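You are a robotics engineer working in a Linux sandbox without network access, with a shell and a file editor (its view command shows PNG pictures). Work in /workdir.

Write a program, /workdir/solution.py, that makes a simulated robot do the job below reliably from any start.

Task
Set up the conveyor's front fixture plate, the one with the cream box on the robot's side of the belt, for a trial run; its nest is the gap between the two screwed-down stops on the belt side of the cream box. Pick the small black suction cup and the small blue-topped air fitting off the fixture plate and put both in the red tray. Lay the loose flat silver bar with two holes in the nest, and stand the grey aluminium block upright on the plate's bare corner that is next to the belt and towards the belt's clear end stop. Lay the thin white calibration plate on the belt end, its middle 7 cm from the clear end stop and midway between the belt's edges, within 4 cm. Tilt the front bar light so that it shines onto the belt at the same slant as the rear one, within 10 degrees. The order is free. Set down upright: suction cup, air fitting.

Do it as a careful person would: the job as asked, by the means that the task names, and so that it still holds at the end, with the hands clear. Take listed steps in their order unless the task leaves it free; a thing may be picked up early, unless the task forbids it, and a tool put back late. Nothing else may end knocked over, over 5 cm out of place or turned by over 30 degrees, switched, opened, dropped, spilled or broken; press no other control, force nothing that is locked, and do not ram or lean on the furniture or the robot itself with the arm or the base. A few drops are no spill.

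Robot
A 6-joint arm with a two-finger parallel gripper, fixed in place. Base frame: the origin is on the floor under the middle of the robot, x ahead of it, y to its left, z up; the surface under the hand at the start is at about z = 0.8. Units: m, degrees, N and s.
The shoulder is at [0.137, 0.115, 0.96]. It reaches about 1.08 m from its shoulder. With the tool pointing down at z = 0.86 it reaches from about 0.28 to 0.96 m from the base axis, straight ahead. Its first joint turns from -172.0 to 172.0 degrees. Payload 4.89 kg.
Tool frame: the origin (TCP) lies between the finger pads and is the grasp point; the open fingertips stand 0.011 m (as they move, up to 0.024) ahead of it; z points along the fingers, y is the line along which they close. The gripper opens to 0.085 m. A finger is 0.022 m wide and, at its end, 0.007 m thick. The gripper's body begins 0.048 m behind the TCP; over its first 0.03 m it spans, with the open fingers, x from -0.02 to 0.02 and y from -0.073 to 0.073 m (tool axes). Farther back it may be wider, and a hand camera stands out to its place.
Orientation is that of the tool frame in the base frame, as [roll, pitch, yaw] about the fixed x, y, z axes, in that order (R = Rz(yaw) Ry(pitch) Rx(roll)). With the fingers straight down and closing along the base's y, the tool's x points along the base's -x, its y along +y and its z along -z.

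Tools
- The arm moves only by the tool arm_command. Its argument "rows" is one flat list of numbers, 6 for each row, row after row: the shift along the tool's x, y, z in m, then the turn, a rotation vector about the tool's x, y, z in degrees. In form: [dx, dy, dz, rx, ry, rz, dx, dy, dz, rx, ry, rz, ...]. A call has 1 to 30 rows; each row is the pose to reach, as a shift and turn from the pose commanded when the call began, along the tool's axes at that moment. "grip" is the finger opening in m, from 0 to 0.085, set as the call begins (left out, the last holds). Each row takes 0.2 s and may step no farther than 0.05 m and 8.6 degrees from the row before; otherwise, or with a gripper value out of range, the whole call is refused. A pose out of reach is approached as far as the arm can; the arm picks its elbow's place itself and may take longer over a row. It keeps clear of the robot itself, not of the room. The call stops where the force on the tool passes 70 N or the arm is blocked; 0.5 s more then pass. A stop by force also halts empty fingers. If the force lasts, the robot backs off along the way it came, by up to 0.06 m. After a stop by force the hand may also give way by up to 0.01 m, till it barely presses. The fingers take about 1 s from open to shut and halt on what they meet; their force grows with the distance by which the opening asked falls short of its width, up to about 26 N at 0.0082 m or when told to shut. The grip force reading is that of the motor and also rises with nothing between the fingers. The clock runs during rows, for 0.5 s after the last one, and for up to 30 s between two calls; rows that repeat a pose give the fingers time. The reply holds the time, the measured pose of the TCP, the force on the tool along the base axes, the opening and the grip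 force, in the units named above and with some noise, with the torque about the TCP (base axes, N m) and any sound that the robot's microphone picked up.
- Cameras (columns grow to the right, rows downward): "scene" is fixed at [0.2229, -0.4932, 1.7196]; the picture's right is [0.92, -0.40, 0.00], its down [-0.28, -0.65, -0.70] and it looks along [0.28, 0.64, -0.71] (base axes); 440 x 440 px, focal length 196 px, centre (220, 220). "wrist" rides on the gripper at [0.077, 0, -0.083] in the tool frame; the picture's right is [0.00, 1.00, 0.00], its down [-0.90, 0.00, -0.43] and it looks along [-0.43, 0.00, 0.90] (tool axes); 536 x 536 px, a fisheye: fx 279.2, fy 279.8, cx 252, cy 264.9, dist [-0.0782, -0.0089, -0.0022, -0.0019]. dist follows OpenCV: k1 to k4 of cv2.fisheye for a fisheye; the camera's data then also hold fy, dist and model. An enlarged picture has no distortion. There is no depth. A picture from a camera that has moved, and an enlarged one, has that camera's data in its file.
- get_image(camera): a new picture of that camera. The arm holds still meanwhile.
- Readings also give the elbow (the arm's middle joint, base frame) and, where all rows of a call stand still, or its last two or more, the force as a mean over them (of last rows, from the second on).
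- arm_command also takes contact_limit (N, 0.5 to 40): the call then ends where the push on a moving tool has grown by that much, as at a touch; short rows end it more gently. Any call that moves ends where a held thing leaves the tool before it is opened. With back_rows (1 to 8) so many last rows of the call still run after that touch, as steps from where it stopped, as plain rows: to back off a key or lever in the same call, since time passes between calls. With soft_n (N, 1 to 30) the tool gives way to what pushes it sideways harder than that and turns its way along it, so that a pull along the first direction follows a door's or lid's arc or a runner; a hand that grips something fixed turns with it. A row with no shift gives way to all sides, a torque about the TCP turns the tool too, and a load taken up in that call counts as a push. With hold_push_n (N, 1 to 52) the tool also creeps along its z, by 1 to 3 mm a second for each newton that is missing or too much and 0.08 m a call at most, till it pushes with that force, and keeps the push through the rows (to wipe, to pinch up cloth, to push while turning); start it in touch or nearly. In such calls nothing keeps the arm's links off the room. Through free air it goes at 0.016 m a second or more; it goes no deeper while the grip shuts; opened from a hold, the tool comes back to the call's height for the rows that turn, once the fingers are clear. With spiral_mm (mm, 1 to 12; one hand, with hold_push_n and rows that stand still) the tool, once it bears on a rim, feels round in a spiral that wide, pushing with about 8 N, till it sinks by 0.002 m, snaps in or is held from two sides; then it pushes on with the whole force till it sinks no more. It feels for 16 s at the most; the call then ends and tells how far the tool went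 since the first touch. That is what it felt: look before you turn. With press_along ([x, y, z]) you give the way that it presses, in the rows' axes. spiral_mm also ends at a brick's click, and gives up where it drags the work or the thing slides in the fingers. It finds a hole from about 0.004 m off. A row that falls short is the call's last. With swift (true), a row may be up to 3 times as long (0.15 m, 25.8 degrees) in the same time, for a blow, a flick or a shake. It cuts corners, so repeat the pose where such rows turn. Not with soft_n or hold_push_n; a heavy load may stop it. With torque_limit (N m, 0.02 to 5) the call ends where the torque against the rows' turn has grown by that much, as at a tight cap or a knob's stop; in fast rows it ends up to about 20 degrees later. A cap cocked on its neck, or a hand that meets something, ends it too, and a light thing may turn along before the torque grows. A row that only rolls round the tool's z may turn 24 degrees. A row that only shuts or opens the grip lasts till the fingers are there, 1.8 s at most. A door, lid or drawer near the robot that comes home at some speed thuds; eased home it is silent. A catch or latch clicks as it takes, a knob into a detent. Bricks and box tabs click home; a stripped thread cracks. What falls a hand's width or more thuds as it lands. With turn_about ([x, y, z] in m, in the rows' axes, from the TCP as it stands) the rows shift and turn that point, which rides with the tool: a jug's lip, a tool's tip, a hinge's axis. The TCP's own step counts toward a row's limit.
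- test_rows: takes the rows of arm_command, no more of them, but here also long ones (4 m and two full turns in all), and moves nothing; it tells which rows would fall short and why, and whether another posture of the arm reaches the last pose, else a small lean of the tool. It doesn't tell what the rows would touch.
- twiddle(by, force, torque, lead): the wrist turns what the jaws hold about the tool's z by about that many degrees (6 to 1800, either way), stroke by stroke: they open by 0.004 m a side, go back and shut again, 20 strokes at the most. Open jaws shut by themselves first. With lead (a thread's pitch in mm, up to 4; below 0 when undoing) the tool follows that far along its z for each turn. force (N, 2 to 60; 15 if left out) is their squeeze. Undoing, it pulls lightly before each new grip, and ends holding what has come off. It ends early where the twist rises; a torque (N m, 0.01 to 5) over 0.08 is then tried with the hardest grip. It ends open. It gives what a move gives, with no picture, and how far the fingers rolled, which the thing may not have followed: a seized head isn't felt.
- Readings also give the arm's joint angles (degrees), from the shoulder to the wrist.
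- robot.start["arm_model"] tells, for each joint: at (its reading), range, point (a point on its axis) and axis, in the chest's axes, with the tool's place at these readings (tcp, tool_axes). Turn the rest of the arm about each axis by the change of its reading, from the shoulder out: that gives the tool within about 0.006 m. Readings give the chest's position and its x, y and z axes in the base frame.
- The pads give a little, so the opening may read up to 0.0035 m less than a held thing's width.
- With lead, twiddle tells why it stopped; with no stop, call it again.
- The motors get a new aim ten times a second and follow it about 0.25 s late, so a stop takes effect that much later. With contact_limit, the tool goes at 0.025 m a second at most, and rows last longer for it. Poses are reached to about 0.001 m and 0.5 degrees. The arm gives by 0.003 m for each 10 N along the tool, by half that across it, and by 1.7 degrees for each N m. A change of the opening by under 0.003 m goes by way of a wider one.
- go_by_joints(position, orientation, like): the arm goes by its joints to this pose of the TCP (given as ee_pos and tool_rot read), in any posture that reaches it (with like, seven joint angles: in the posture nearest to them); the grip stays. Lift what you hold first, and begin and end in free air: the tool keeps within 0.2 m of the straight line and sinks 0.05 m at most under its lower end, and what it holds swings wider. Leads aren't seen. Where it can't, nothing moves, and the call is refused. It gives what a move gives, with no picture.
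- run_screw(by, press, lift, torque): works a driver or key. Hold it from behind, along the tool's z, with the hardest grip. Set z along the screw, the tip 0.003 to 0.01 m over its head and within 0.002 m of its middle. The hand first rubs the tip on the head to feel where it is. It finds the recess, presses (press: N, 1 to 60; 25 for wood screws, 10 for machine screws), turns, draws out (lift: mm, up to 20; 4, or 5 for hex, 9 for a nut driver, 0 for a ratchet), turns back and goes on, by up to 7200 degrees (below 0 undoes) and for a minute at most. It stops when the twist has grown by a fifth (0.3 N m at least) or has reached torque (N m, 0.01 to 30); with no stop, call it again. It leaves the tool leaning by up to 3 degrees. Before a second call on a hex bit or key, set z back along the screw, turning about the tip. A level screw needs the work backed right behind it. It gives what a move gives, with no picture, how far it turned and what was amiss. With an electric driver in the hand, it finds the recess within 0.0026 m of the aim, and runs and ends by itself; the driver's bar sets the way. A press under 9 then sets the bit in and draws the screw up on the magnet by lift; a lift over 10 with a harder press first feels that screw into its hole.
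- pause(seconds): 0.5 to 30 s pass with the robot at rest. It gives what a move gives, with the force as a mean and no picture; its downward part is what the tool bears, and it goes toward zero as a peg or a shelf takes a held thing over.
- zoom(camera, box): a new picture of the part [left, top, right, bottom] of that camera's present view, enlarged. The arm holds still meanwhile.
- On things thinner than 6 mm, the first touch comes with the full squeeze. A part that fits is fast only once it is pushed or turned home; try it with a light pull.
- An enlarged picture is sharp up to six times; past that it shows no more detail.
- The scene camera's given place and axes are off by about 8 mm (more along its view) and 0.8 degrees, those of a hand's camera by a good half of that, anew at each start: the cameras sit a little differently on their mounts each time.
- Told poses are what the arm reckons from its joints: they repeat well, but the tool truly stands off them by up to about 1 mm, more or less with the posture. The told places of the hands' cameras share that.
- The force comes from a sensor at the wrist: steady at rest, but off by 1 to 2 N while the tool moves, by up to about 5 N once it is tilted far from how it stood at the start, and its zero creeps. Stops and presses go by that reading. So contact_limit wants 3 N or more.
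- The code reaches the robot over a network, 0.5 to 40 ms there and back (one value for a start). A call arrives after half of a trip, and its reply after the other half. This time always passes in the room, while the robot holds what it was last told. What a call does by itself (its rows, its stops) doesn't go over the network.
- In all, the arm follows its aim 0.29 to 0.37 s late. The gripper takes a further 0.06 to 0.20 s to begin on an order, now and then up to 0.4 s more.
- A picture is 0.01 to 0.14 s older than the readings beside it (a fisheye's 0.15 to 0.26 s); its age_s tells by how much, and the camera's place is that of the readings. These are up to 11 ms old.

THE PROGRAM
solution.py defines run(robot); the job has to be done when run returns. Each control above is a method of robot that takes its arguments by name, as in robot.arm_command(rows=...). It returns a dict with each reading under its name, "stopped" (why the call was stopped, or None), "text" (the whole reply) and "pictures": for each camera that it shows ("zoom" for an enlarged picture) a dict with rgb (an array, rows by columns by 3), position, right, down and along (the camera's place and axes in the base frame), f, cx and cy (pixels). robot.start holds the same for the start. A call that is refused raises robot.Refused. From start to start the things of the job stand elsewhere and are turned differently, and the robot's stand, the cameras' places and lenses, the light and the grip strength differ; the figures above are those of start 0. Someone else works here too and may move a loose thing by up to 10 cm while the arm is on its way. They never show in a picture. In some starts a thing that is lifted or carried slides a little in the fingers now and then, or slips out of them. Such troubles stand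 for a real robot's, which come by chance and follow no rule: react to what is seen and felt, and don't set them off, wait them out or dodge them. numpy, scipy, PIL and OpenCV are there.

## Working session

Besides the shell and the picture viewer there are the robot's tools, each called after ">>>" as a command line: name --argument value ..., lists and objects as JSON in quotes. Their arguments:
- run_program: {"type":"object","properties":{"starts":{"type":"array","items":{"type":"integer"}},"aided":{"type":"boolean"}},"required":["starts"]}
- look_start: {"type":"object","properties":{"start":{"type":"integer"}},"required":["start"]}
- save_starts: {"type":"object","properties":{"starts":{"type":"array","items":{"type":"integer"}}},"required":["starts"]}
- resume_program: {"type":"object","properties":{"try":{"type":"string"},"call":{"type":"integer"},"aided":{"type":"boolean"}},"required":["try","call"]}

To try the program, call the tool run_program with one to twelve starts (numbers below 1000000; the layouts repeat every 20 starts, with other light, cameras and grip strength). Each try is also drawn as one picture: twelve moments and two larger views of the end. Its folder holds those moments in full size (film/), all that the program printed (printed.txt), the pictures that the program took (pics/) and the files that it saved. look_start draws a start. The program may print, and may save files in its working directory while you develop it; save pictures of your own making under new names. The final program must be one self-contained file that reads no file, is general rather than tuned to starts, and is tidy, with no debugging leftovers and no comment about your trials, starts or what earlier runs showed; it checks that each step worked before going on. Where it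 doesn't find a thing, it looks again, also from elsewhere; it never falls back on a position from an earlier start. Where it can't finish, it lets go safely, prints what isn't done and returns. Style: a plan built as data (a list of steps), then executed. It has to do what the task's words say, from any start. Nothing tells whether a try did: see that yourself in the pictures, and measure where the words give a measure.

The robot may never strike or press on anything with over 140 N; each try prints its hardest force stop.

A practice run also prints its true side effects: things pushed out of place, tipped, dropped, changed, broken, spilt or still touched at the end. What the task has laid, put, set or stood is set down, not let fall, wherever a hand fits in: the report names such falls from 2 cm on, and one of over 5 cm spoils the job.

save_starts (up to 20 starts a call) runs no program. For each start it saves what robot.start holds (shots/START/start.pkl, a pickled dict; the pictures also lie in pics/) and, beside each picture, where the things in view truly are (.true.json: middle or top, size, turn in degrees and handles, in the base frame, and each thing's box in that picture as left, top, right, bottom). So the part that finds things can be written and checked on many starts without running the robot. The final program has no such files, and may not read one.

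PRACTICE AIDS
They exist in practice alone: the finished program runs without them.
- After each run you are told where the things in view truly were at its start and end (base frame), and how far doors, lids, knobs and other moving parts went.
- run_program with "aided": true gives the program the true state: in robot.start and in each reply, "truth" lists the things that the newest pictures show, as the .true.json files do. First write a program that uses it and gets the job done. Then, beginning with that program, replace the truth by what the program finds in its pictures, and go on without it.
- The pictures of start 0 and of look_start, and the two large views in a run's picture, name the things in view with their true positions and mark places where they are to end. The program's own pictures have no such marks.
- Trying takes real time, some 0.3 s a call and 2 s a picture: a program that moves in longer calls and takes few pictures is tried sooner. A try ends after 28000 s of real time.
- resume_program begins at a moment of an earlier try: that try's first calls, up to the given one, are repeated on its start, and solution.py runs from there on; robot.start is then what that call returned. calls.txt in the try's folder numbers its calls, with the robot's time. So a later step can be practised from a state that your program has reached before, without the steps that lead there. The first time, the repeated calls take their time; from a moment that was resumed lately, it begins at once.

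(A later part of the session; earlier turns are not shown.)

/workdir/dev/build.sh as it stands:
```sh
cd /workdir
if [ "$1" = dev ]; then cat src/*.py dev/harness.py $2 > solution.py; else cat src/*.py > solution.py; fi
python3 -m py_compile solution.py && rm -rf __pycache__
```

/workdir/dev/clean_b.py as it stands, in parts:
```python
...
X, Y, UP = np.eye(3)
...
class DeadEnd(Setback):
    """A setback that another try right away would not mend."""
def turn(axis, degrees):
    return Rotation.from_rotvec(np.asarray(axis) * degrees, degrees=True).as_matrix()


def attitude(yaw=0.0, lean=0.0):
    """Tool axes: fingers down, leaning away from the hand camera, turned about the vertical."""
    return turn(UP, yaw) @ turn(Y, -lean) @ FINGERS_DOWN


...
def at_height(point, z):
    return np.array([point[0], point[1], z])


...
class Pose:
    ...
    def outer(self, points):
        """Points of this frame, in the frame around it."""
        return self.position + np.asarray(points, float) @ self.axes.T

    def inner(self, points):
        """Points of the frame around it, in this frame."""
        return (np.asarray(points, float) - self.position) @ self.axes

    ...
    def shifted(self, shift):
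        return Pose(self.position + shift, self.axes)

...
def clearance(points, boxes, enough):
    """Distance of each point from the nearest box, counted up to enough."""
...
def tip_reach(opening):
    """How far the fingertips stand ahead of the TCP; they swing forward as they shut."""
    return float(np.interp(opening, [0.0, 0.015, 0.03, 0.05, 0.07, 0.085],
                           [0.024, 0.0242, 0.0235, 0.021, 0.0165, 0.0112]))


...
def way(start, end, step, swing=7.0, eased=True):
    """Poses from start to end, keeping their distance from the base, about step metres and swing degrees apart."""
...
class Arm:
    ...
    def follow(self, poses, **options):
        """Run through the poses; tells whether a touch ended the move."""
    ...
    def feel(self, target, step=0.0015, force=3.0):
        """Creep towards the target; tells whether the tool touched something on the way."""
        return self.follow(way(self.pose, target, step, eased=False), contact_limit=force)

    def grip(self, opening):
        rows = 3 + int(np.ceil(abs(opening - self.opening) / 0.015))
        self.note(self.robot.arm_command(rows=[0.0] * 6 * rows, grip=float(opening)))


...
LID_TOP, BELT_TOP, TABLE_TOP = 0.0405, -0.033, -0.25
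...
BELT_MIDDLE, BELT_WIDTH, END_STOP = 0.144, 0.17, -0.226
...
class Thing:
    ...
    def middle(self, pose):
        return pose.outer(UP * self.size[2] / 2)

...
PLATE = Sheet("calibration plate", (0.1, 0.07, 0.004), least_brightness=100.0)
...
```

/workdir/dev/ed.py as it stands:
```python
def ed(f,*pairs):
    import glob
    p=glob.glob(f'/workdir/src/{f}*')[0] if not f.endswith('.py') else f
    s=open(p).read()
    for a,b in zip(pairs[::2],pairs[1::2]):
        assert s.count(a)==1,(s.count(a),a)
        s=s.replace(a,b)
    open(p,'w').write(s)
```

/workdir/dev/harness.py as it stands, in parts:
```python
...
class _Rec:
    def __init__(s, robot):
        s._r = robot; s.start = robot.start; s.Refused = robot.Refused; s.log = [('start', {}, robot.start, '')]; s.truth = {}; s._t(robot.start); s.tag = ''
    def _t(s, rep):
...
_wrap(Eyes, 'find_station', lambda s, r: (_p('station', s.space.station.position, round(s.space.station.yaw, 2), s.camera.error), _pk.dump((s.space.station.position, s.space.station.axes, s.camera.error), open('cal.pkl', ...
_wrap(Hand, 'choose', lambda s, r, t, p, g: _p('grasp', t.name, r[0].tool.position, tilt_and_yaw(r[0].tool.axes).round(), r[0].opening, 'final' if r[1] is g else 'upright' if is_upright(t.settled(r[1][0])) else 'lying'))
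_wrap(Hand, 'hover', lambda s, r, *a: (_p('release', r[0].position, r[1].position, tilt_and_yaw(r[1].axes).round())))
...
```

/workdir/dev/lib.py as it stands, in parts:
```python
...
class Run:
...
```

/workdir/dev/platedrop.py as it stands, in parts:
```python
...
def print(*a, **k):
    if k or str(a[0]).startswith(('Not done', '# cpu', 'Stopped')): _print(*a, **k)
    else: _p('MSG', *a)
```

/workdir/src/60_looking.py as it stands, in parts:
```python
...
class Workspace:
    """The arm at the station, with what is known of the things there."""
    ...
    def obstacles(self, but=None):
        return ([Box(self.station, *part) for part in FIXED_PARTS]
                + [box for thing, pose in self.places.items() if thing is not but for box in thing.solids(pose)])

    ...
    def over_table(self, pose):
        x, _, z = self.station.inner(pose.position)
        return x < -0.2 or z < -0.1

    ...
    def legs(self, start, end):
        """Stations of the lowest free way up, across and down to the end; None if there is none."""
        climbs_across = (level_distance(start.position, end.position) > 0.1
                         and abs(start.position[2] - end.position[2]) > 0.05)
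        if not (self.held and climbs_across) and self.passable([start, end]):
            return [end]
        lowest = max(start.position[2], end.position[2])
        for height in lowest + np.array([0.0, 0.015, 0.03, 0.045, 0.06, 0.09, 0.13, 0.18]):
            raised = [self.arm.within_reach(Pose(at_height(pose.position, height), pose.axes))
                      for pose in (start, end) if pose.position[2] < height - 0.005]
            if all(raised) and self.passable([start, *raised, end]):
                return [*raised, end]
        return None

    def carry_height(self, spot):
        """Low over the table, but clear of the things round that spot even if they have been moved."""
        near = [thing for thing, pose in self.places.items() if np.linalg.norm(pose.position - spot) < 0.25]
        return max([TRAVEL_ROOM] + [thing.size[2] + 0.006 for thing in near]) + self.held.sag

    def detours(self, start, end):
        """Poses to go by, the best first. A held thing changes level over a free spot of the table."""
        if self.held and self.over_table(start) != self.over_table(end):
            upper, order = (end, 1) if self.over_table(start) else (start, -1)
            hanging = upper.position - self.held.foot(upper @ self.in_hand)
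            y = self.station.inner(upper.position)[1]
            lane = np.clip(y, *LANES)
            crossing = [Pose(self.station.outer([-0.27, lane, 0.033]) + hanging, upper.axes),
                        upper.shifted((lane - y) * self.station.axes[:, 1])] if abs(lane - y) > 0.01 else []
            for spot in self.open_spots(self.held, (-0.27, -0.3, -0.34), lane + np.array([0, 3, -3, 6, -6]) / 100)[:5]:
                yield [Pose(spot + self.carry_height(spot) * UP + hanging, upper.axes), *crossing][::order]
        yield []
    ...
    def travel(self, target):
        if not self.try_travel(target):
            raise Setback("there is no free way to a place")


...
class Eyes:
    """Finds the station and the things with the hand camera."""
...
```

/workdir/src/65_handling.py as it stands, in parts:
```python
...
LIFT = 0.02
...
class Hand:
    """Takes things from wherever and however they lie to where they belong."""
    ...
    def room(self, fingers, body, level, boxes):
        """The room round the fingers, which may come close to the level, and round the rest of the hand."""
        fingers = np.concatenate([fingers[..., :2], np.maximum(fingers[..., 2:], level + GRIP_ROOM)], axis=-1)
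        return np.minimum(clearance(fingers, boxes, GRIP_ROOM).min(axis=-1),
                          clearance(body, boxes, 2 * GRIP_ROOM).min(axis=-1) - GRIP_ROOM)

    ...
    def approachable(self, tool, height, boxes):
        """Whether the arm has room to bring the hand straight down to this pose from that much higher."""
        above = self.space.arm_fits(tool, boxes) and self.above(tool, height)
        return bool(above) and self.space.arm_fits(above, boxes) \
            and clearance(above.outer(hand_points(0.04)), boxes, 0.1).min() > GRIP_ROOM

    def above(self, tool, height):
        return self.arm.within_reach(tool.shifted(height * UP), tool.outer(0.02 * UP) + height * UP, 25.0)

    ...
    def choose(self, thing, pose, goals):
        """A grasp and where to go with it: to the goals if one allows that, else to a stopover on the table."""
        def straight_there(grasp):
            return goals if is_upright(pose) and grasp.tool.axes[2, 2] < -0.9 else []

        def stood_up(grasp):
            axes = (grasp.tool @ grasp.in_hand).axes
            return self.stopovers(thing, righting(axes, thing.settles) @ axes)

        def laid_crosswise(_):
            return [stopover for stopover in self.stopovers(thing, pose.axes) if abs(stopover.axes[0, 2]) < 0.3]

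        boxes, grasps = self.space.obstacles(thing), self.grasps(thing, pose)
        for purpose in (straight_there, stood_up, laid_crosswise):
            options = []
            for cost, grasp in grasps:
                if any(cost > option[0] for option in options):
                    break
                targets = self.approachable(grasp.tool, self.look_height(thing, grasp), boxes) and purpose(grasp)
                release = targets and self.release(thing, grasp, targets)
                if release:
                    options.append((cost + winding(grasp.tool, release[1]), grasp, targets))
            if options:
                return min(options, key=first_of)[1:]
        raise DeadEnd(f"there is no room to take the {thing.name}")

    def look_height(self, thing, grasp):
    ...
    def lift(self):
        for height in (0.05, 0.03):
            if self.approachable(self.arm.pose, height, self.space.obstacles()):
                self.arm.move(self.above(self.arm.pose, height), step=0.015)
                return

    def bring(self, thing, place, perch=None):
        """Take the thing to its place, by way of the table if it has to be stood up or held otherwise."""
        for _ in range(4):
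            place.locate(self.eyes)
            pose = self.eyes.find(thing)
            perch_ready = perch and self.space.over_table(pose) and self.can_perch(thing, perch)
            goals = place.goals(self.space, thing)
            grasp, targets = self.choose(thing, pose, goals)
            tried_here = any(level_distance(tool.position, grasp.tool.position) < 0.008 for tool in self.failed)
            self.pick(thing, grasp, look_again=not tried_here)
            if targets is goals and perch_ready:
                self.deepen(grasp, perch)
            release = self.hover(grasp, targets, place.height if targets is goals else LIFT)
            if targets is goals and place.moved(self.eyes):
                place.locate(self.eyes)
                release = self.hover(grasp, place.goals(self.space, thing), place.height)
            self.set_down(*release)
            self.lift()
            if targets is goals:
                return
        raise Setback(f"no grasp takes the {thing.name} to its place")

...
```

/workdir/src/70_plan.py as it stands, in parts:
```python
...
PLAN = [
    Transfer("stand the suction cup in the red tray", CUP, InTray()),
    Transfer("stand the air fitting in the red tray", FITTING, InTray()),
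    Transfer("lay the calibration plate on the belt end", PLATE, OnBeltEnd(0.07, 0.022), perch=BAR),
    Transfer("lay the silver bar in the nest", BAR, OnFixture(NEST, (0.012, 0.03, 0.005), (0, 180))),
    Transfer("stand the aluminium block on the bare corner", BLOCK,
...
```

>>> resume_program --try "022_start121" --call 149 --aided true

```text
start 121: the program ran to its end; ended at 292 s after 25 calls; force stops 0; side effects: none; picture: runs/028_start121/film.png
truly, at the start (base frame, m): reject tray top [0.47, 0.368, 0.802], turned -155.0 degrees; aluminium sample block middle [0.381, 0.053, 0.823], turned 178.0 degrees; front fixture plate corner top [0.78, -0.112, 1.05], turned -90.0 degrees; front bar light middle [0.856, 0.407, 1.113], turned to 5.0 degrees (shut 0.0, open 75.0); spare stop block middle [0.5, -0.026, 0.804], turned -90.0 degrees; front fixture nest top [0.79, 0.008, 1.052], turned -90.0 degrees; dotted calibration plate middle [0.365, -0.121, 0.802], turned -89.0 degrees; belt end top [0.936, -0.155, 1.017], turned -90.0 degrees
truly, at the end (base frame, m): reject tray top [0.47, 0.368, 0.802], turned -155.0 degrees; aluminium sample block middle [0.381, 0.053, 0.823], turned 178.0 degrees; front fixture plate corner top [0.78, -0.112, 1.05], turned -90.0 degrees; front bar light middle [0.856, 0.407, 1.113], turned to 5.0 degrees (shut 0.0, open 75.0); front fixture nest top [0.79, 0.008, 1.052], turned -90.0 degrees; dotted calibration plate middle [0.941, -0.125, 1.019], turned -91.0 degrees; belt end top [0.936, -0.155, 1.017], turned -90.0 degrees; circuit board middle [0.984, 0.035, 1.018], turned -89.0 degrees; front fixture plate middle [0.74, -0.001, 1.0], slid to 0.0 (shut 0.0, open 0.932); rear fixture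 plate middle [1.127, -0.002, 1.004], slid to 0.0 (shut 0.0, open 0.932); rear board pusher middle [1.141, 0.008, 1.061], slid to 0.0 (shut 0.0, open 0.092); front drag chain bend middle [0.712, 0.033, 0.826], slid to 0.0 (shut 0.0, open 0.468); lens cap middle [0.85, -0.43, 0.804], turned -90.0 degrees
truly, parts that move: front bar light turns from 0 (shut) to 75 (open) degrees: 5 at the start, 5 to 5 on the way, 5 at the end; front fixture plate slides from 0 (shut) to 932 (open) mm: 0 at the start, 0 to 0 on the way, 0 at the end; front drag chain bend slides from 0 (shut) to 468 (open) mm: 0 at the start, 0 to 0 on the way, 0 at the end; rear board pusher slides from 0 (shut) to 92 (open) mm: 0 at the start, 0 to 0 on the way, 0 at the end; rear fixture plate slides from 0 (shut) to 932 (open) mm: 0 at the start, 0 to 0 on the way, 0 at the end; rear bar light turns from 0 (shut) to 75 (open) degrees: 42 at the start, 42 to 42 on the way, 42 at the end; main switch turns from 0 (shut) to 90 (open) degrees: 90 at the start, 90 to 90 on the way, 90 at the end; belt start button slides from 0 (shut) to 3 (open) mm: -0 at the start, -0 to -0 on the way, -0 at the end
{'name': 'dotted calibration plate', 'centre': [0.941, -0.125, 1.019], 'size': [0.1, 0.07, 0.004], 'yaw': -91.0, 'tilt': 0, 'foot_top_z': [1.017, 1.021]}
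touch True [-1. -8. -8.]
[0.7, 0.6, 1.1] None
wanted (-0.03, 0, 0) got [0. 0. 0.] {'yaw': -91.0, 'tilt': 0}
touch True [ -3. -25.  -8.]
[-0.3, 2.0, 4.0] None
wanted (0, -0.02, 0) got [0. 0. 0.] {'yaw': -91.0, 'tilt': 0}
touch True [ -3. -25.  -8.]
[-2.3, -2.0, 5.4] None
wanted (0.02, 0.02, 0) got [0. 0. 0.] {'yaw': -91.0, 'tilt': 0}
touch True [ -6. -45.  -8.]
[4.2, 0.4, 3.7] None
wanted (-0.02, 0, 0) got [0. 0. 0.] {'yaw': -91.0, 'tilt': 0}
```

>>> resume_program --try "026_start119" --call 133 --aided true

```text
start 119: the program crashed; ended at 231 s after 8 calls; force stops 0; side effects: none; picture: runs/029_start119/film.png
truly, at the start (base frame, m): reject tray top [0.385, 0.403, 0.802], turned 66.0 degrees; aluminium sample block middle [0.44, 0.068, 0.823], turned -41.0 degrees; front fixture plate corner top [0.73, -0.162, 1.05], turned -90.0 degrees; front bar light middle [0.806, 0.357, 1.113], turned to 5.0 degrees (shut 0.0, open 75.0); spare stop block middle [0.434, -0.148, 0.804], turned 1.0 degrees; dotted calibration plate middle [0.275, -0.2, 0.802], turned -90.0 degrees; belt end top [0.886, -0.205, 1.017], turned -90.0 degrees
truly, at the end (base frame, m): reject tray top [0.385, 0.403, 0.802], turned 66.0 degrees; aluminium sample block middle [0.44, 0.068, 0.823], turned -41.0 degrees; front fixture plate corner top [0.73, -0.162, 1.05], turned -90.0 degrees; front bar light middle [0.806, 0.357, 1.113], turned to 5.0 degrees (shut 0.0, open 75.0); spare stop block middle [0.434, -0.148, 0.804], turned 1.0 degrees; dotted calibration plate middle [0.245, -0.2, 0.802], turned -88.0 degrees; belt end top [0.886, -0.205, 1.017], turned -90.0 degrees; belt start button middle [0.55, -0.465, 0.877], slid to -0.0 (shut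 0.0, open 0.003); belt stop button middle [0.55, -0.515, 0.877], slid to -0.0 (shut 0.0, open 0.003); right switch cupboard door middle [0.216, -0.116, 0.438], turned to 0.0 degrees (shut 0.0, open 105.0)
truly, parts that move: front bar light turns from 0 (shut) to 75 (open) degrees: 5 at the start, 5 to 5 on the way, 5 at the end; front fixture plate slides from 0 (shut) to 932 (open) mm: 0 at the start, 0 to 0 on the way, 0 at the end; front drag chain bend slides from 0 (shut) to 468 (open) mm: 0 at the start, 0 to 0 on the way, 0 at the end; rear board pusher slides from 0 (shut) to 92 (open) mm: 0 at the start, 0 to 0 on the way, 0 at the end; rear fixture plate slides from 0 (shut) to 932 (open) mm: 0 at the start, 0 to 0 on the way, 0 at the end; rear drag chain bend slides from 0 (shut) to 468 (open) mm: 0 at the start, 0 to 0 on the way, 0 at the end; main switch turns from 0 (shut) to 90 (open) degrees: 90 at the start, 90 to 90 on the way, 90 at the end; belt start button slides from 0 (shut) to 3 (open) mm: -0 at the start, -0 to -0 on the way, -0 at the end
{'name': 'dotted calibration plate', 'centre': [0.275, -0.2, 0.802], 'size': [0.1, 0.07, 0.004], 'yaw': -90.0, 'tilt': 0, 'foot_top_z': [0.8, 0.804]}
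touch True [  0.  -0. -36.]
[1.1, -0.3, 3.1] None
wanted (-0.03, 0, 0) got [-0.03  0.    0.  ] {'yaw': -88.0, 'tilt': 0}
Traceback (most recent call last):
  File "solution.py", line 1773, in run
    top = arm.within_reach(tool.shifted(0.07 * UP), p)
                           ^^^^^^^^^^^^
AttributeError: 'NoneType' object has no attribute 'shifted'
```

```bash
cd /workdir; sh dev/build.sh; cat > dev/platemap.py <<'E'
import sys,time
exec(open('/workdir/dev/lib.py').read())
r=Run('runs/008_start0')
sp=Workspace(r); ey=Eyes(r,sp); h=Hand(sp,ey)
o=[[.74,-.042,1.05],[.79,.008,1.05],[.74,-.142,1.05]][int(sys.argv[1])]
st=sp.station=Pose(np.array(o)); sp.belt_end=st.outer([BELT_MIDDLE,END_STOP,BELT_TOP])
goals=PLAN[2].place.goals(sp,PLATE)
out=[str(o)]
for z,xs,ys in ((TABLE_TOP,(-.24,-.22,-.2,-.18,-.16,-.14),(-.135,)),(0.0,(-.13,-.09,-.05),(-.135,-.122)),(BELT_TOP,(.1,.115,.13,.145,.16,.18),(-.135,-.09))):
  for y in ys:
    for x in xs:
        row=''
        for yaw in (90,100,80,115,65,135,45,0):
            pose=st@Pose(np.array([x,y,z]),turn(UP,yaw)); P=pose.outer(PLATE.points); P[:,2]+=.0025
            if clearance(P,sp.obstacles(PLATE),0.01).min()<0.0005: row+=' -'; continue
            sp.places[PLATE]=pose
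            try: g,t=h.choose(PLATE,pose,goals); row+=' F' if t is goals else ' s'
            except DeadEnd: row+=' X'
        out.append(f'{z} {y} {x} {row}')
print('\n'.join(out))
E
nproc; for i in 0 1 2; do timeout 550 python3 dev/platemap.py $i > /tmp/pm$i.txt & done; wait; paste /tmp/pm0.txt /tmp/pm1.txt /tmp/pm2.txt
```

```text
2
[0.74, -0.042, 1.05]	[0.79, 0.008, 1.05]	[0.74, -0.142, 1.05]
-0.25 -0.135 -0.24  F F F F F F F F	-0.25 -0.135 -0.24  F F F F F F F F	-0.25 -0.135 -0.24  F F F F F F F F
-0.25 -0.135 -0.22  F F F F F F F F	-0.25 -0.135 -0.22  F F F F F F F F	-0.25 -0.135 -0.22  F F F F F F F F
-0.25 -0.135 -0.2  F F F F F F F F	-0.25 -0.135 -0.2  F F F F F F F F	-0.25 -0.135 -0.2  F F F F F F F F
-0.25 -0.135 -0.18  F X F F F F F F	-0.25 -0.135 -0.18  F X F F F F F F	-0.25 -0.135 -0.18  F X F F F F F F
-0.25 -0.135 -0.16  X X X X F F F F	-0.25 -0.135 -0.16  X X X X F F F F	-0.25 -0.135 -0.16  X X X X F F F F
-0.25 -0.135 -0.14  X - - - - - - -	-0.25 -0.135 -0.14  X - - - - - - -	-0.25 -0.135 -0.14  X - - - - - - -
0.0 -0.135 -0.13  F F F F F F F F	0.0 -0.135 -0.13  F F F F F F F F	0.0 -0.135 -0.13  F F F F F F F F
0.0 -0.135 -0.09  F F F F F F F F	0.0 -0.135 -0.09  F F F F F F F F	0.0 -0.135 -0.09  F F F F F F F F
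0.0 -0.135 -0.05  F F F F F F F F	0.0 -0.135 -0.05  F F F F F F F F	0.0 -0.135 -0.05  F F F F F F F F
0.0 -0.122 -0.13  F - F - - - - F	0.0 -0.122 -0.13  F - F - - - - F	0.0 -0.122 -0.13  F - F - - - - F
0.0 -0.122 -0.09  F - - - - - - X	0.0 -0.122 -0.09  F - - - - - - X	0.0 -0.122 -0.09  F - - - - - - X
0.0 -0.122 -0.05  - - - - - - - X	0.0 -0.122 -0.05  - - - - - - - X	0.0 -0.122 -0.05  - - - - - - - X
-0.033 -0.135 0.1  X - - - - - - -	-0.033 -0.135 0.1  X - - - - - - -	-0.033 -0.135 0.1  X - - - - - - -
-0.033 -0.135 0.115  F F F F F - - F	-0.033 -0.135 0.115  F F F F F - - F	-0.033 -0.135 0.115  F F F F F - - F
-0.033 -0.135 0.13  F F F F F F F F	-0.033 -0.135 0.13  F F X F F F F F	-0.033 -0.135 0.13  F F F F F F F F
-0.033 -0.135 0.145  F F F F F F F F	-0.033 -0.135 0.145  X F X F F F F F	-0.033 -0.135 0.145  F F F F X F F F
-0.033 -0.135 0.16  F F F F F F F F	-0.033 -0.135 0.16  X F X F X F F F	-0.033 -0.135 0.16  F F X F X F F F
-0.033 -0.135 0.18  X F X - - - - -	-0.033 -0.135 0.18  X X X - - - - -	-0.033 -0.135 0.18  X F X - - - - -
-0.033 -0.09 0.1  X - - - - - - -	-0.033 -0.09 0.1  X - - - - - - -	-0.033 -0.09 0.1  X - - - - - - -
-0.033 -0.09 0.115  F F F F F - - F	-0.033 -0.09 0.115  F F F F F - - F	-0.033 -0.09 0.115  F F F F F - - F
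-0.033 -0.09 0.13  F F F F F F F F	-0.033 -0.09 0.13  F F F F F F F F	-0.033 -0.09 0.13  F F F F F F F F
-0.033 -0.09 0.145  F F F F F F F F	-0.033 -0.09 0.145  X F X F F F F F	-0.033 -0.09 0.145  F F F F F F F F
-0.033 -0.09 0.16  F F F F F F F F	-0.033 -0.09 0.16  X F X F F F F F	-0.033 -0.09 0.16  F F F F F F F F
-0.033 -0.09 0.18  X F X - - - - -	-0.033 -0.09 0.18  X X X - - - - -	-0.033 -0.09 0.18  X F X - - - - -
```

```bash
cd /workdir; python3 - <<'E'
exec(open('dev/ed.py').read())
ed('65',
'''to the goals if one allows that, else to a stopover on the table."""''','''to the goals, else to a stopover on the table; None if none has room."""''',
"""        raise DeadEnd(f"there is no room to take the {thing.name}")
""",'''        return None

    def draw_out(self, thing, pose):
        """Slide a thing that lies too close to the conveyor's side out over the table, under the fingertips."""
        station, boxes = self.space.station, self.space.obstacles(thing)
        top = at_height(thing.middle(pose), pose.outer(thing.points)[:, 2].max())
        tools = [Pose(top, attitude(station.yaw, lean)) @ Pose(-tip_reach(0.0) * UP) for lean in (15.0, 25.0, 35.0)]
        tool = next((tool for tool in tools if self.approachable(tool, 2 * LIFT, boxes)), None)
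        if not (tool and self.space.over_table(pose) and station.inner(top)[0] > -0.21):
            raise DeadEnd(f"there is no room to take the {thing.name}")
        self.arm.grip(0.004)
        self.space.travel(self.above(tool, 2 * LIFT))
        self.arm.feel(tool.shifted(-0.003 * UP), 0.002)
        pressing, shift = self.arm.pose.shifted(-0.001 * UP), -0.06 * station.axes[:, 0]
        self.arm.follow([pressing, *way(pressing, pressing.shifted(shift), 0.004)], contact_limit=12.0)
        self.space.places[thing] = pose.shifted(shift)
        self.lift()
''',
"""            grasp, targets = self.choose(thing, pose, goals)
""","""            choice = self.choose(thing, pose, goals)
            if choice is None:
                self.draw_out(thing, pose)
                continue
            grasp, targets = choice
""")
E
sed -i "s/_wrap(Hand, 'choose', lambda s, r, t, p, g: _p(/_wrap(Hand, 'draw_out', lambda s, r, t, p: _p('drawn', t.name, s.space.station.inner(p.position)))\n_wrap(Hand, 'choose', lambda s, r, t, p, g: r and _p(/" dev/harness.py
printf '\nPLAN[:] = PLAN[2:3]\n' > dev/onlyplate.py; sh dev/build.sh dev dev/onlyplate.py; tail -3 runs/017_start101/calls.txt; grep get_image runs/017_start101/calls.txt | tail -3
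```

```text
426 647.9 s arm_command
427 647.9 s zoom
428 652.4 s arm_command
99 154.8 s get_image
152 243.8 s get_image
169 276.9 s get_image
```

>>> resume_program --try "017_start101" --call 428

```text
start 101: the program crashed; ended at 652 s after 0 calls; force stops 0; side effects: none; picture: runs/030_start101/film.png
truly, at the start (base frame, m): reject tray top [0.47, 0.368, 0.802], turned -155.0 degrees; push-in air fitting middle [0.809, -0.12, 1.06], turned -93.0 degrees; aluminium sample block middle [0.381, 0.053, 0.823], turned 178.0 degrees; front fixture plate corner top [0.78, -0.112, 1.05], turned -90.0 degrees; front bar light middle [0.856, 0.407, 1.113], turned to 5.0 degrees (shut 0.0, open 75.0); spare stop block middle [0.5, -0.026, 0.804], turned -90.0 degrees; front fixture nest top [0.79, 0.008, 1.052], turned -90.0 degrees; dotted calibration plate middle [0.365, -0.121, 0.802], turned -89.0 degrees; belt end top [0.936, -0.155, 1.017], turned -90.0 degrees
truly, at the end (base frame, m): spare suction cup middle [0.498, 0.38, 0.816], turned -94.0 degrees; reject tray top [0.47, 0.368, 0.802], turned -155.0 degrees; push-in air fitting middle [0.444, 0.354, 0.814], turned -56.0 degrees; aluminium sample block middle [0.786, -0.114, 1.073], turned 180.0 degrees; front fixture plate corner top [0.78, -0.112, 1.05], turned -90.0 degrees; front bar light middle [0.856, 0.407, 1.113], turned to 39.6 degrees (shut 0.0, open 75.0); front fixture nest top [0.79, 0.008, 1.052], turned -90.0 degrees; dotted calibration plate middle [0.622, -0.127, 0.802], turned -95.0 degrees; belt end top [0.936, -0.155, 1.017], turned -90.0 degrees
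truly, parts that move: front bar light turns from 0 (shut) to 75 (open) degrees: 5 at the start, 5 to 39.6 on the way, 39.6 at the end; front fixture plate slides from 0 (shut) to 932 (open) mm: 0 at the start, 0 to 0 on the way, 0 at the end; front drag chain bend slides from 0 (shut) to 468 (open) mm: 0 at the start, 0 to 0 on the way, 0 at the end; rear board pusher slides from 0 (shut) to 92 (open) mm: 0 at the start, 0 to 0 on the way, 0 at the end; rear fixture plate slides from 0 (shut) to 932 (open) mm: 0 at the start, 0 to 0 on the way, 0 at the end; rear bar light turns from 0 (shut) to 75 (open) degrees: 42 at the start, 42 to 42 on the way, 42 at the end; main switch turns from 0 (shut) to 90 (open) degrees: 90 at the start, 90 to 90 on the way, 90 at the end; belt start button slides from 0 (shut) to 3 (open) mm: -0 at the start, -0 to -0 on the way, -0 at the end
# cpu 0.0 pictures 0
Traceback (most recent call last):
  File "solution.py", line 1844, in run
    _run(REC)
    ~~~~^^^^^
  File "solution.py", line 1761, in run
    eyes = Eyes(robot, space)
  File "solution.py", line 1129, in __init__
    self.camera = Camera(robot, self.arm)
                  ~~~~~~^^^^^^^^^^^^^^^^^
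  File "solution.py", line 404, in __init__
    self.lens = robot.start["pictures"]["wrist"]
                ~~~~~~~~~~~~~~~~~~~~~~~^^^^^^^^^
KeyError: 'wrist'
```

```bash
cd /workdir; python3 - <<'E'
s=open('dev/harness.py').read()
s=s.replace("        s._r = robot; s.start = robot.start;","        if 'wrist' not in robot.start.get('pictures', {}): robot.start['pictures'] = robot.get_image(camera='wrist')['pictures']\n        s._r = robot; s.start = robot.start;")
open('dev/harness.py','w').write(s)
E
sh dev/build.sh dev dev/onlyplate.py
```

```text
(no output)
```

>>> resume_program --try "017_start101" --call 428

```text
start 101: the program ran to its end; ended at 990 s after 192 calls; force stops 0; side effects: none; picture: runs/031_start101/film.png
truly, at the start (base frame, m): reject tray top [0.47, 0.368, 0.802], turned -155.0 degrees; push-in air fitting middle [0.809, -0.12, 1.06], turned -93.0 degrees; aluminium sample block middle [0.381, 0.053, 0.823], turned 178.0 degrees; front fixture plate corner top [0.78, -0.112, 1.05], turned -90.0 degrees; front bar light middle [0.856, 0.407, 1.113], turned to 5.0 degrees (shut 0.0, open 75.0); spare stop block middle [0.5, -0.026, 0.804], turned -90.0 degrees; front fixture nest top [0.79, 0.008, 1.052], turned -90.0 degrees; dotted calibration plate middle [0.365, -0.121, 0.802], turned -89.0 degrees; belt end top [0.936, -0.155, 1.017], turned -90.0 degrees
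truly, at the end (base frame, m): spare suction cup middle [0.498, 0.38, 0.816], turned -94.0 degrees; reject tray top [0.47, 0.368, 0.802], turned -155.0 degrees; push-in air fitting middle [0.444, 0.354, 0.814], turned -56.0 degrees; aluminium sample block middle [0.786, -0.114, 1.073], turned 180.0 degrees; front fixture plate corner top [0.78, -0.112, 1.05], turned -90.0 degrees; front bar light middle [0.856, 0.407, 1.113], turned to 39.6 degrees (shut 0.0, open 75.0); spare stop block middle [0.794, 0.008, 1.054], turned -90.0 degrees; front fixture nest top [0.79, 0.008, 1.052], turned -90.0 degrees; dotted calibration plate middle [0.935, -0.145, 1.019], turned -90.0 degrees; belt end top [0.936, -0.155, 1.017], turned -90.0 degrees; front fixture plate middle [0.74, -0.001, 1.0], slid to 0.0 (shut 0.0, open 0.932); circuit board middle [0.984, 0.035, 1.018], turned -89.0 degrees
truly, parts that move: front bar light turns from 0 (shut) to 75 (open) degrees: 5 at the start, 5 to 39.6 on the way, 39.6 at the end; front fixture plate slides from 0 (shut) to 932 (open) mm: 0 at the start, 0 to 0 on the way, 0 at the end; front drag chain bend slides from 0 (shut) to 468 (open) mm: 0 at the start, 0 to 0 on the way, 0 at the end; rear board pusher slides from 0 (shut) to 92 (open) mm: 0 at the start, 0 to 0 on the way, 0 at the end; rear fixture plate slides from 0 (shut) to 932 (open) mm: 0 at the start, 0 to 0 on the way, 0 at the end; main switch turns from 0 (shut) to 90 (open) degrees: 90 at the start, 90 to 90 on the way, 90 at the end; belt speed dial turns from -60 (shut) to 60 (open) degrees: 0 at the start, 0 to 0 on the way, 0 at the end; belt start button slides from 0 (shut) to 3 (open) mm: -0 at the start, -0 to -0 on the way, -0 at the end
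# 152 STOP at [0.6811, -0.1277, 1.1518]
To lay the calibration plate on the belt end: it slipped out of the fingers.
# cpu 58.3 pictures 95
```

```bash
cd /workdir; grep -v wide runs/031_start101/dev.txt | cut -c1-170 | tail -32; cat src/00_about.py
```

```text
14 station [0.7917 0.0086 1.0501] 0.1 [ 0.0004 -0.0013  0.0042  0.1797 -0.0382  0.3021]
23 inspect suction cup [0.46, 0.34] NONE at [ 0.8545 -0.2104  1.0171] tipped 93 yaw -87 
33 inspect suction cup [0.36, 0.27] NONE at [ 0.8152 -0.2236  1.0261] tipped 60 yaw -120 
44 inspect suction cup [0.25] NONE at [0.7487 0.1481 1.0501] tipped -134 yaw 46 
62 inspect suction cup [0.96] [0.4991 0.3811 0.8001] up yaw -11 
66 inspect air fitting [0.8] [0.4456 0.3542 0.8001] up yaw -7 
76 inspect calibration plate [0.88] [ 0.6223 -0.1266  0.8001] up yaw 85 
86 inspect red tray [1.0] [0.4717 0.3668 0.8001] up yaw 26 
110 inspect aluminium block [0.89] [ 0.7858 -0.1139  1.0501] up yaw 0 
116 inspect silver bar [0.74, 0.71] [0.7952 0.0084 1.0501] up yaw -0 
122 inspect calibration plate [0.89] [ 0.6224 -0.1268  0.8001] up yaw 85 
128 inspect silver bar [0.68, 0.69] [0.7951 0.0083 1.0501] up yaw -0 
131 touch left [0.3 0.5 5.9] [-0.2, -0.6, 0.8]
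133 drawn calibration plate [-0.1695 -0.1352 -0.25  ]
137 inspect calibration plate [0.87] [ 0.5686 -0.13    0.8001] up yaw 87 
143 inspect silver bar [0.7, 0.71] [0.7951 0.0082 1.0501] up yaw -0 
143 grasp calibration plate [ 0.5686 -0.13    0.8173] [  0.  -0. -93.] 0.085 final
146 moved calibration plate False [0.89]
148 touch left [ 0.1 -0.3  7.6] [0.3, -0.3, 0.7]
150 grip 0.0699 42.0 [1.5, -0.1, 2.6]
152 STOP stopped in row 20: the held thing left the tool; the command [0.6811, -0.1277, 1.1518] 0.0591
152 heard: thud
172 inspect calibration plate [0.95] [ 0.6886 -0.1313  1.0501] up yaw 90 
172 grasp calibration plate [ 0.6886 -0.1313  1.0673] [  0.  -0. -90.] 0.08 final
175 moved calibration plate False [0.92]
177 touch left [-0.1 -0.1  7.9] [0.8, -0.7, 0.7]
179 grip 0.0699 41.3 [0.3, -0.5, 2.3]
181 release [ 0.9355 -0.1461  1.0171] [ 0.9337 -0.1458  1.0342] [ -1.  -6. -90.]
183 touch left [-0.6  0.3 12.2] [0.7, -0.7, 0.2]
188 inspect calibration plate [0.92] [ 0.9359 -0.1454  1.0171] up yaw 90 
"""Sets up the conveyor's front fixture plate for a trial run.

The hand camera finds the station by the cream box's screws, and each loose thing by fitting its shape to close
views from several directions. The job is the list of steps in PLAN. Each step is checked by a fresh look and is
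tried again if need be: a thing that was moved or has slipped is searched for, and one that has fallen over is
first stood up on the table. Units are metres and degrees.
"""
```

```bash
cd /workdir; python3 - <<'E'
exec(open('dev/ed.py').read())
ed('00',"first stood up on the table. Units are metres and degrees.","first stood up on the table. At the end the hand stands back and looks over the whole job; what has been disturbed\nmeanwhile is done again. Units are metres and degrees.")
E
sh dev/build.sh; python3 -m pyflakes solution.py; awk 'length>120' solution.py; wc -l solution.py; tail -62 solution.py; cp solution.py dev/clean_c.py
```

```text
1778 solution.py
    Transfer("stand the air fitting in the red tray", FITTING, InTray()),
    Transfer("lay the calibration plate on the belt end", PLATE, OnBeltEnd(0.07, 0.022), perch=BAR),
    Transfer("lay the silver bar in the nest", BAR, OnFixture(NEST, (0.012, 0.03, 0.005), (0, 180))),
    Transfer("stand the aluminium block on the bare corner", BLOCK,
             OnFixture(BARE_CORNER, (0.014, 0.014, 0.005), (0, 90, 180, 270))),
    MatchLights("tilt the front bar light to the rear one's slant", 5.0),
]
ROUNDS, TRIES = 4, 8


def survey(eyes):
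    """Find the station and see where the loose things are, so that the arm keeps clear of them."""
    eyes.find_station()
    for things, near in (([CUP, FITTING], (0.0, -0.06, 0.0)), ([BAR, BLOCK, PLATE, TRAY], (-0.4, 0.1, TABLE_TOP))):
        try:
            eyes.search(things, eyes.space.station.outer(near))
        except Setback as setback:
            print(f"While looking round: {setback}.")


def carry_out(step, hand, troubles):
    """Try the step until a close look shows that it is done; tells whether it came to that."""
    for _ in range(TRIES):
        try:
            step.do(hand)
            if step.done(hand.eyes):
                return True
            print(f"To {step.words}: not right yet.")
        except troubles as setback:
            print(f"To {step.words}: {setback}.")
            with suppress(*troubles):
                hand.recover(setback)
            if isinstance(setback, DeadEnd):
                break
    return False


def confirmed(step, eyes, troubles):
    with suppress(*troubles):
        return step.done(eyes)
    return False


def run(robot):
    space = Workspace(robot)
    eyes = Eyes(robot, space)
    hand = Hand(space, eyes)
    troubles, remaining = (Setback, robot.Refused), PLAN
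    try:
        survey(eyes)
        for _ in range(ROUNDS):
            remaining = [step for step in remaining if not carry_out(step, hand, troubles)]
            eyes.stand_back()
            doubtful = [step for step in PLAN if step in remaining or step.disturbed(eyes)]
            if not doubtful:
                break
            remaining = [step for step in doubtful if not confirmed(step, eyes, troubles)]
        eyes.stand_back()
    except troubles as setback:
        print(f"Stopped: {setback}.")
    for step in remaining:
        print(f"Not done: {step.words}.")
python3.13: No module named pyflakes
```

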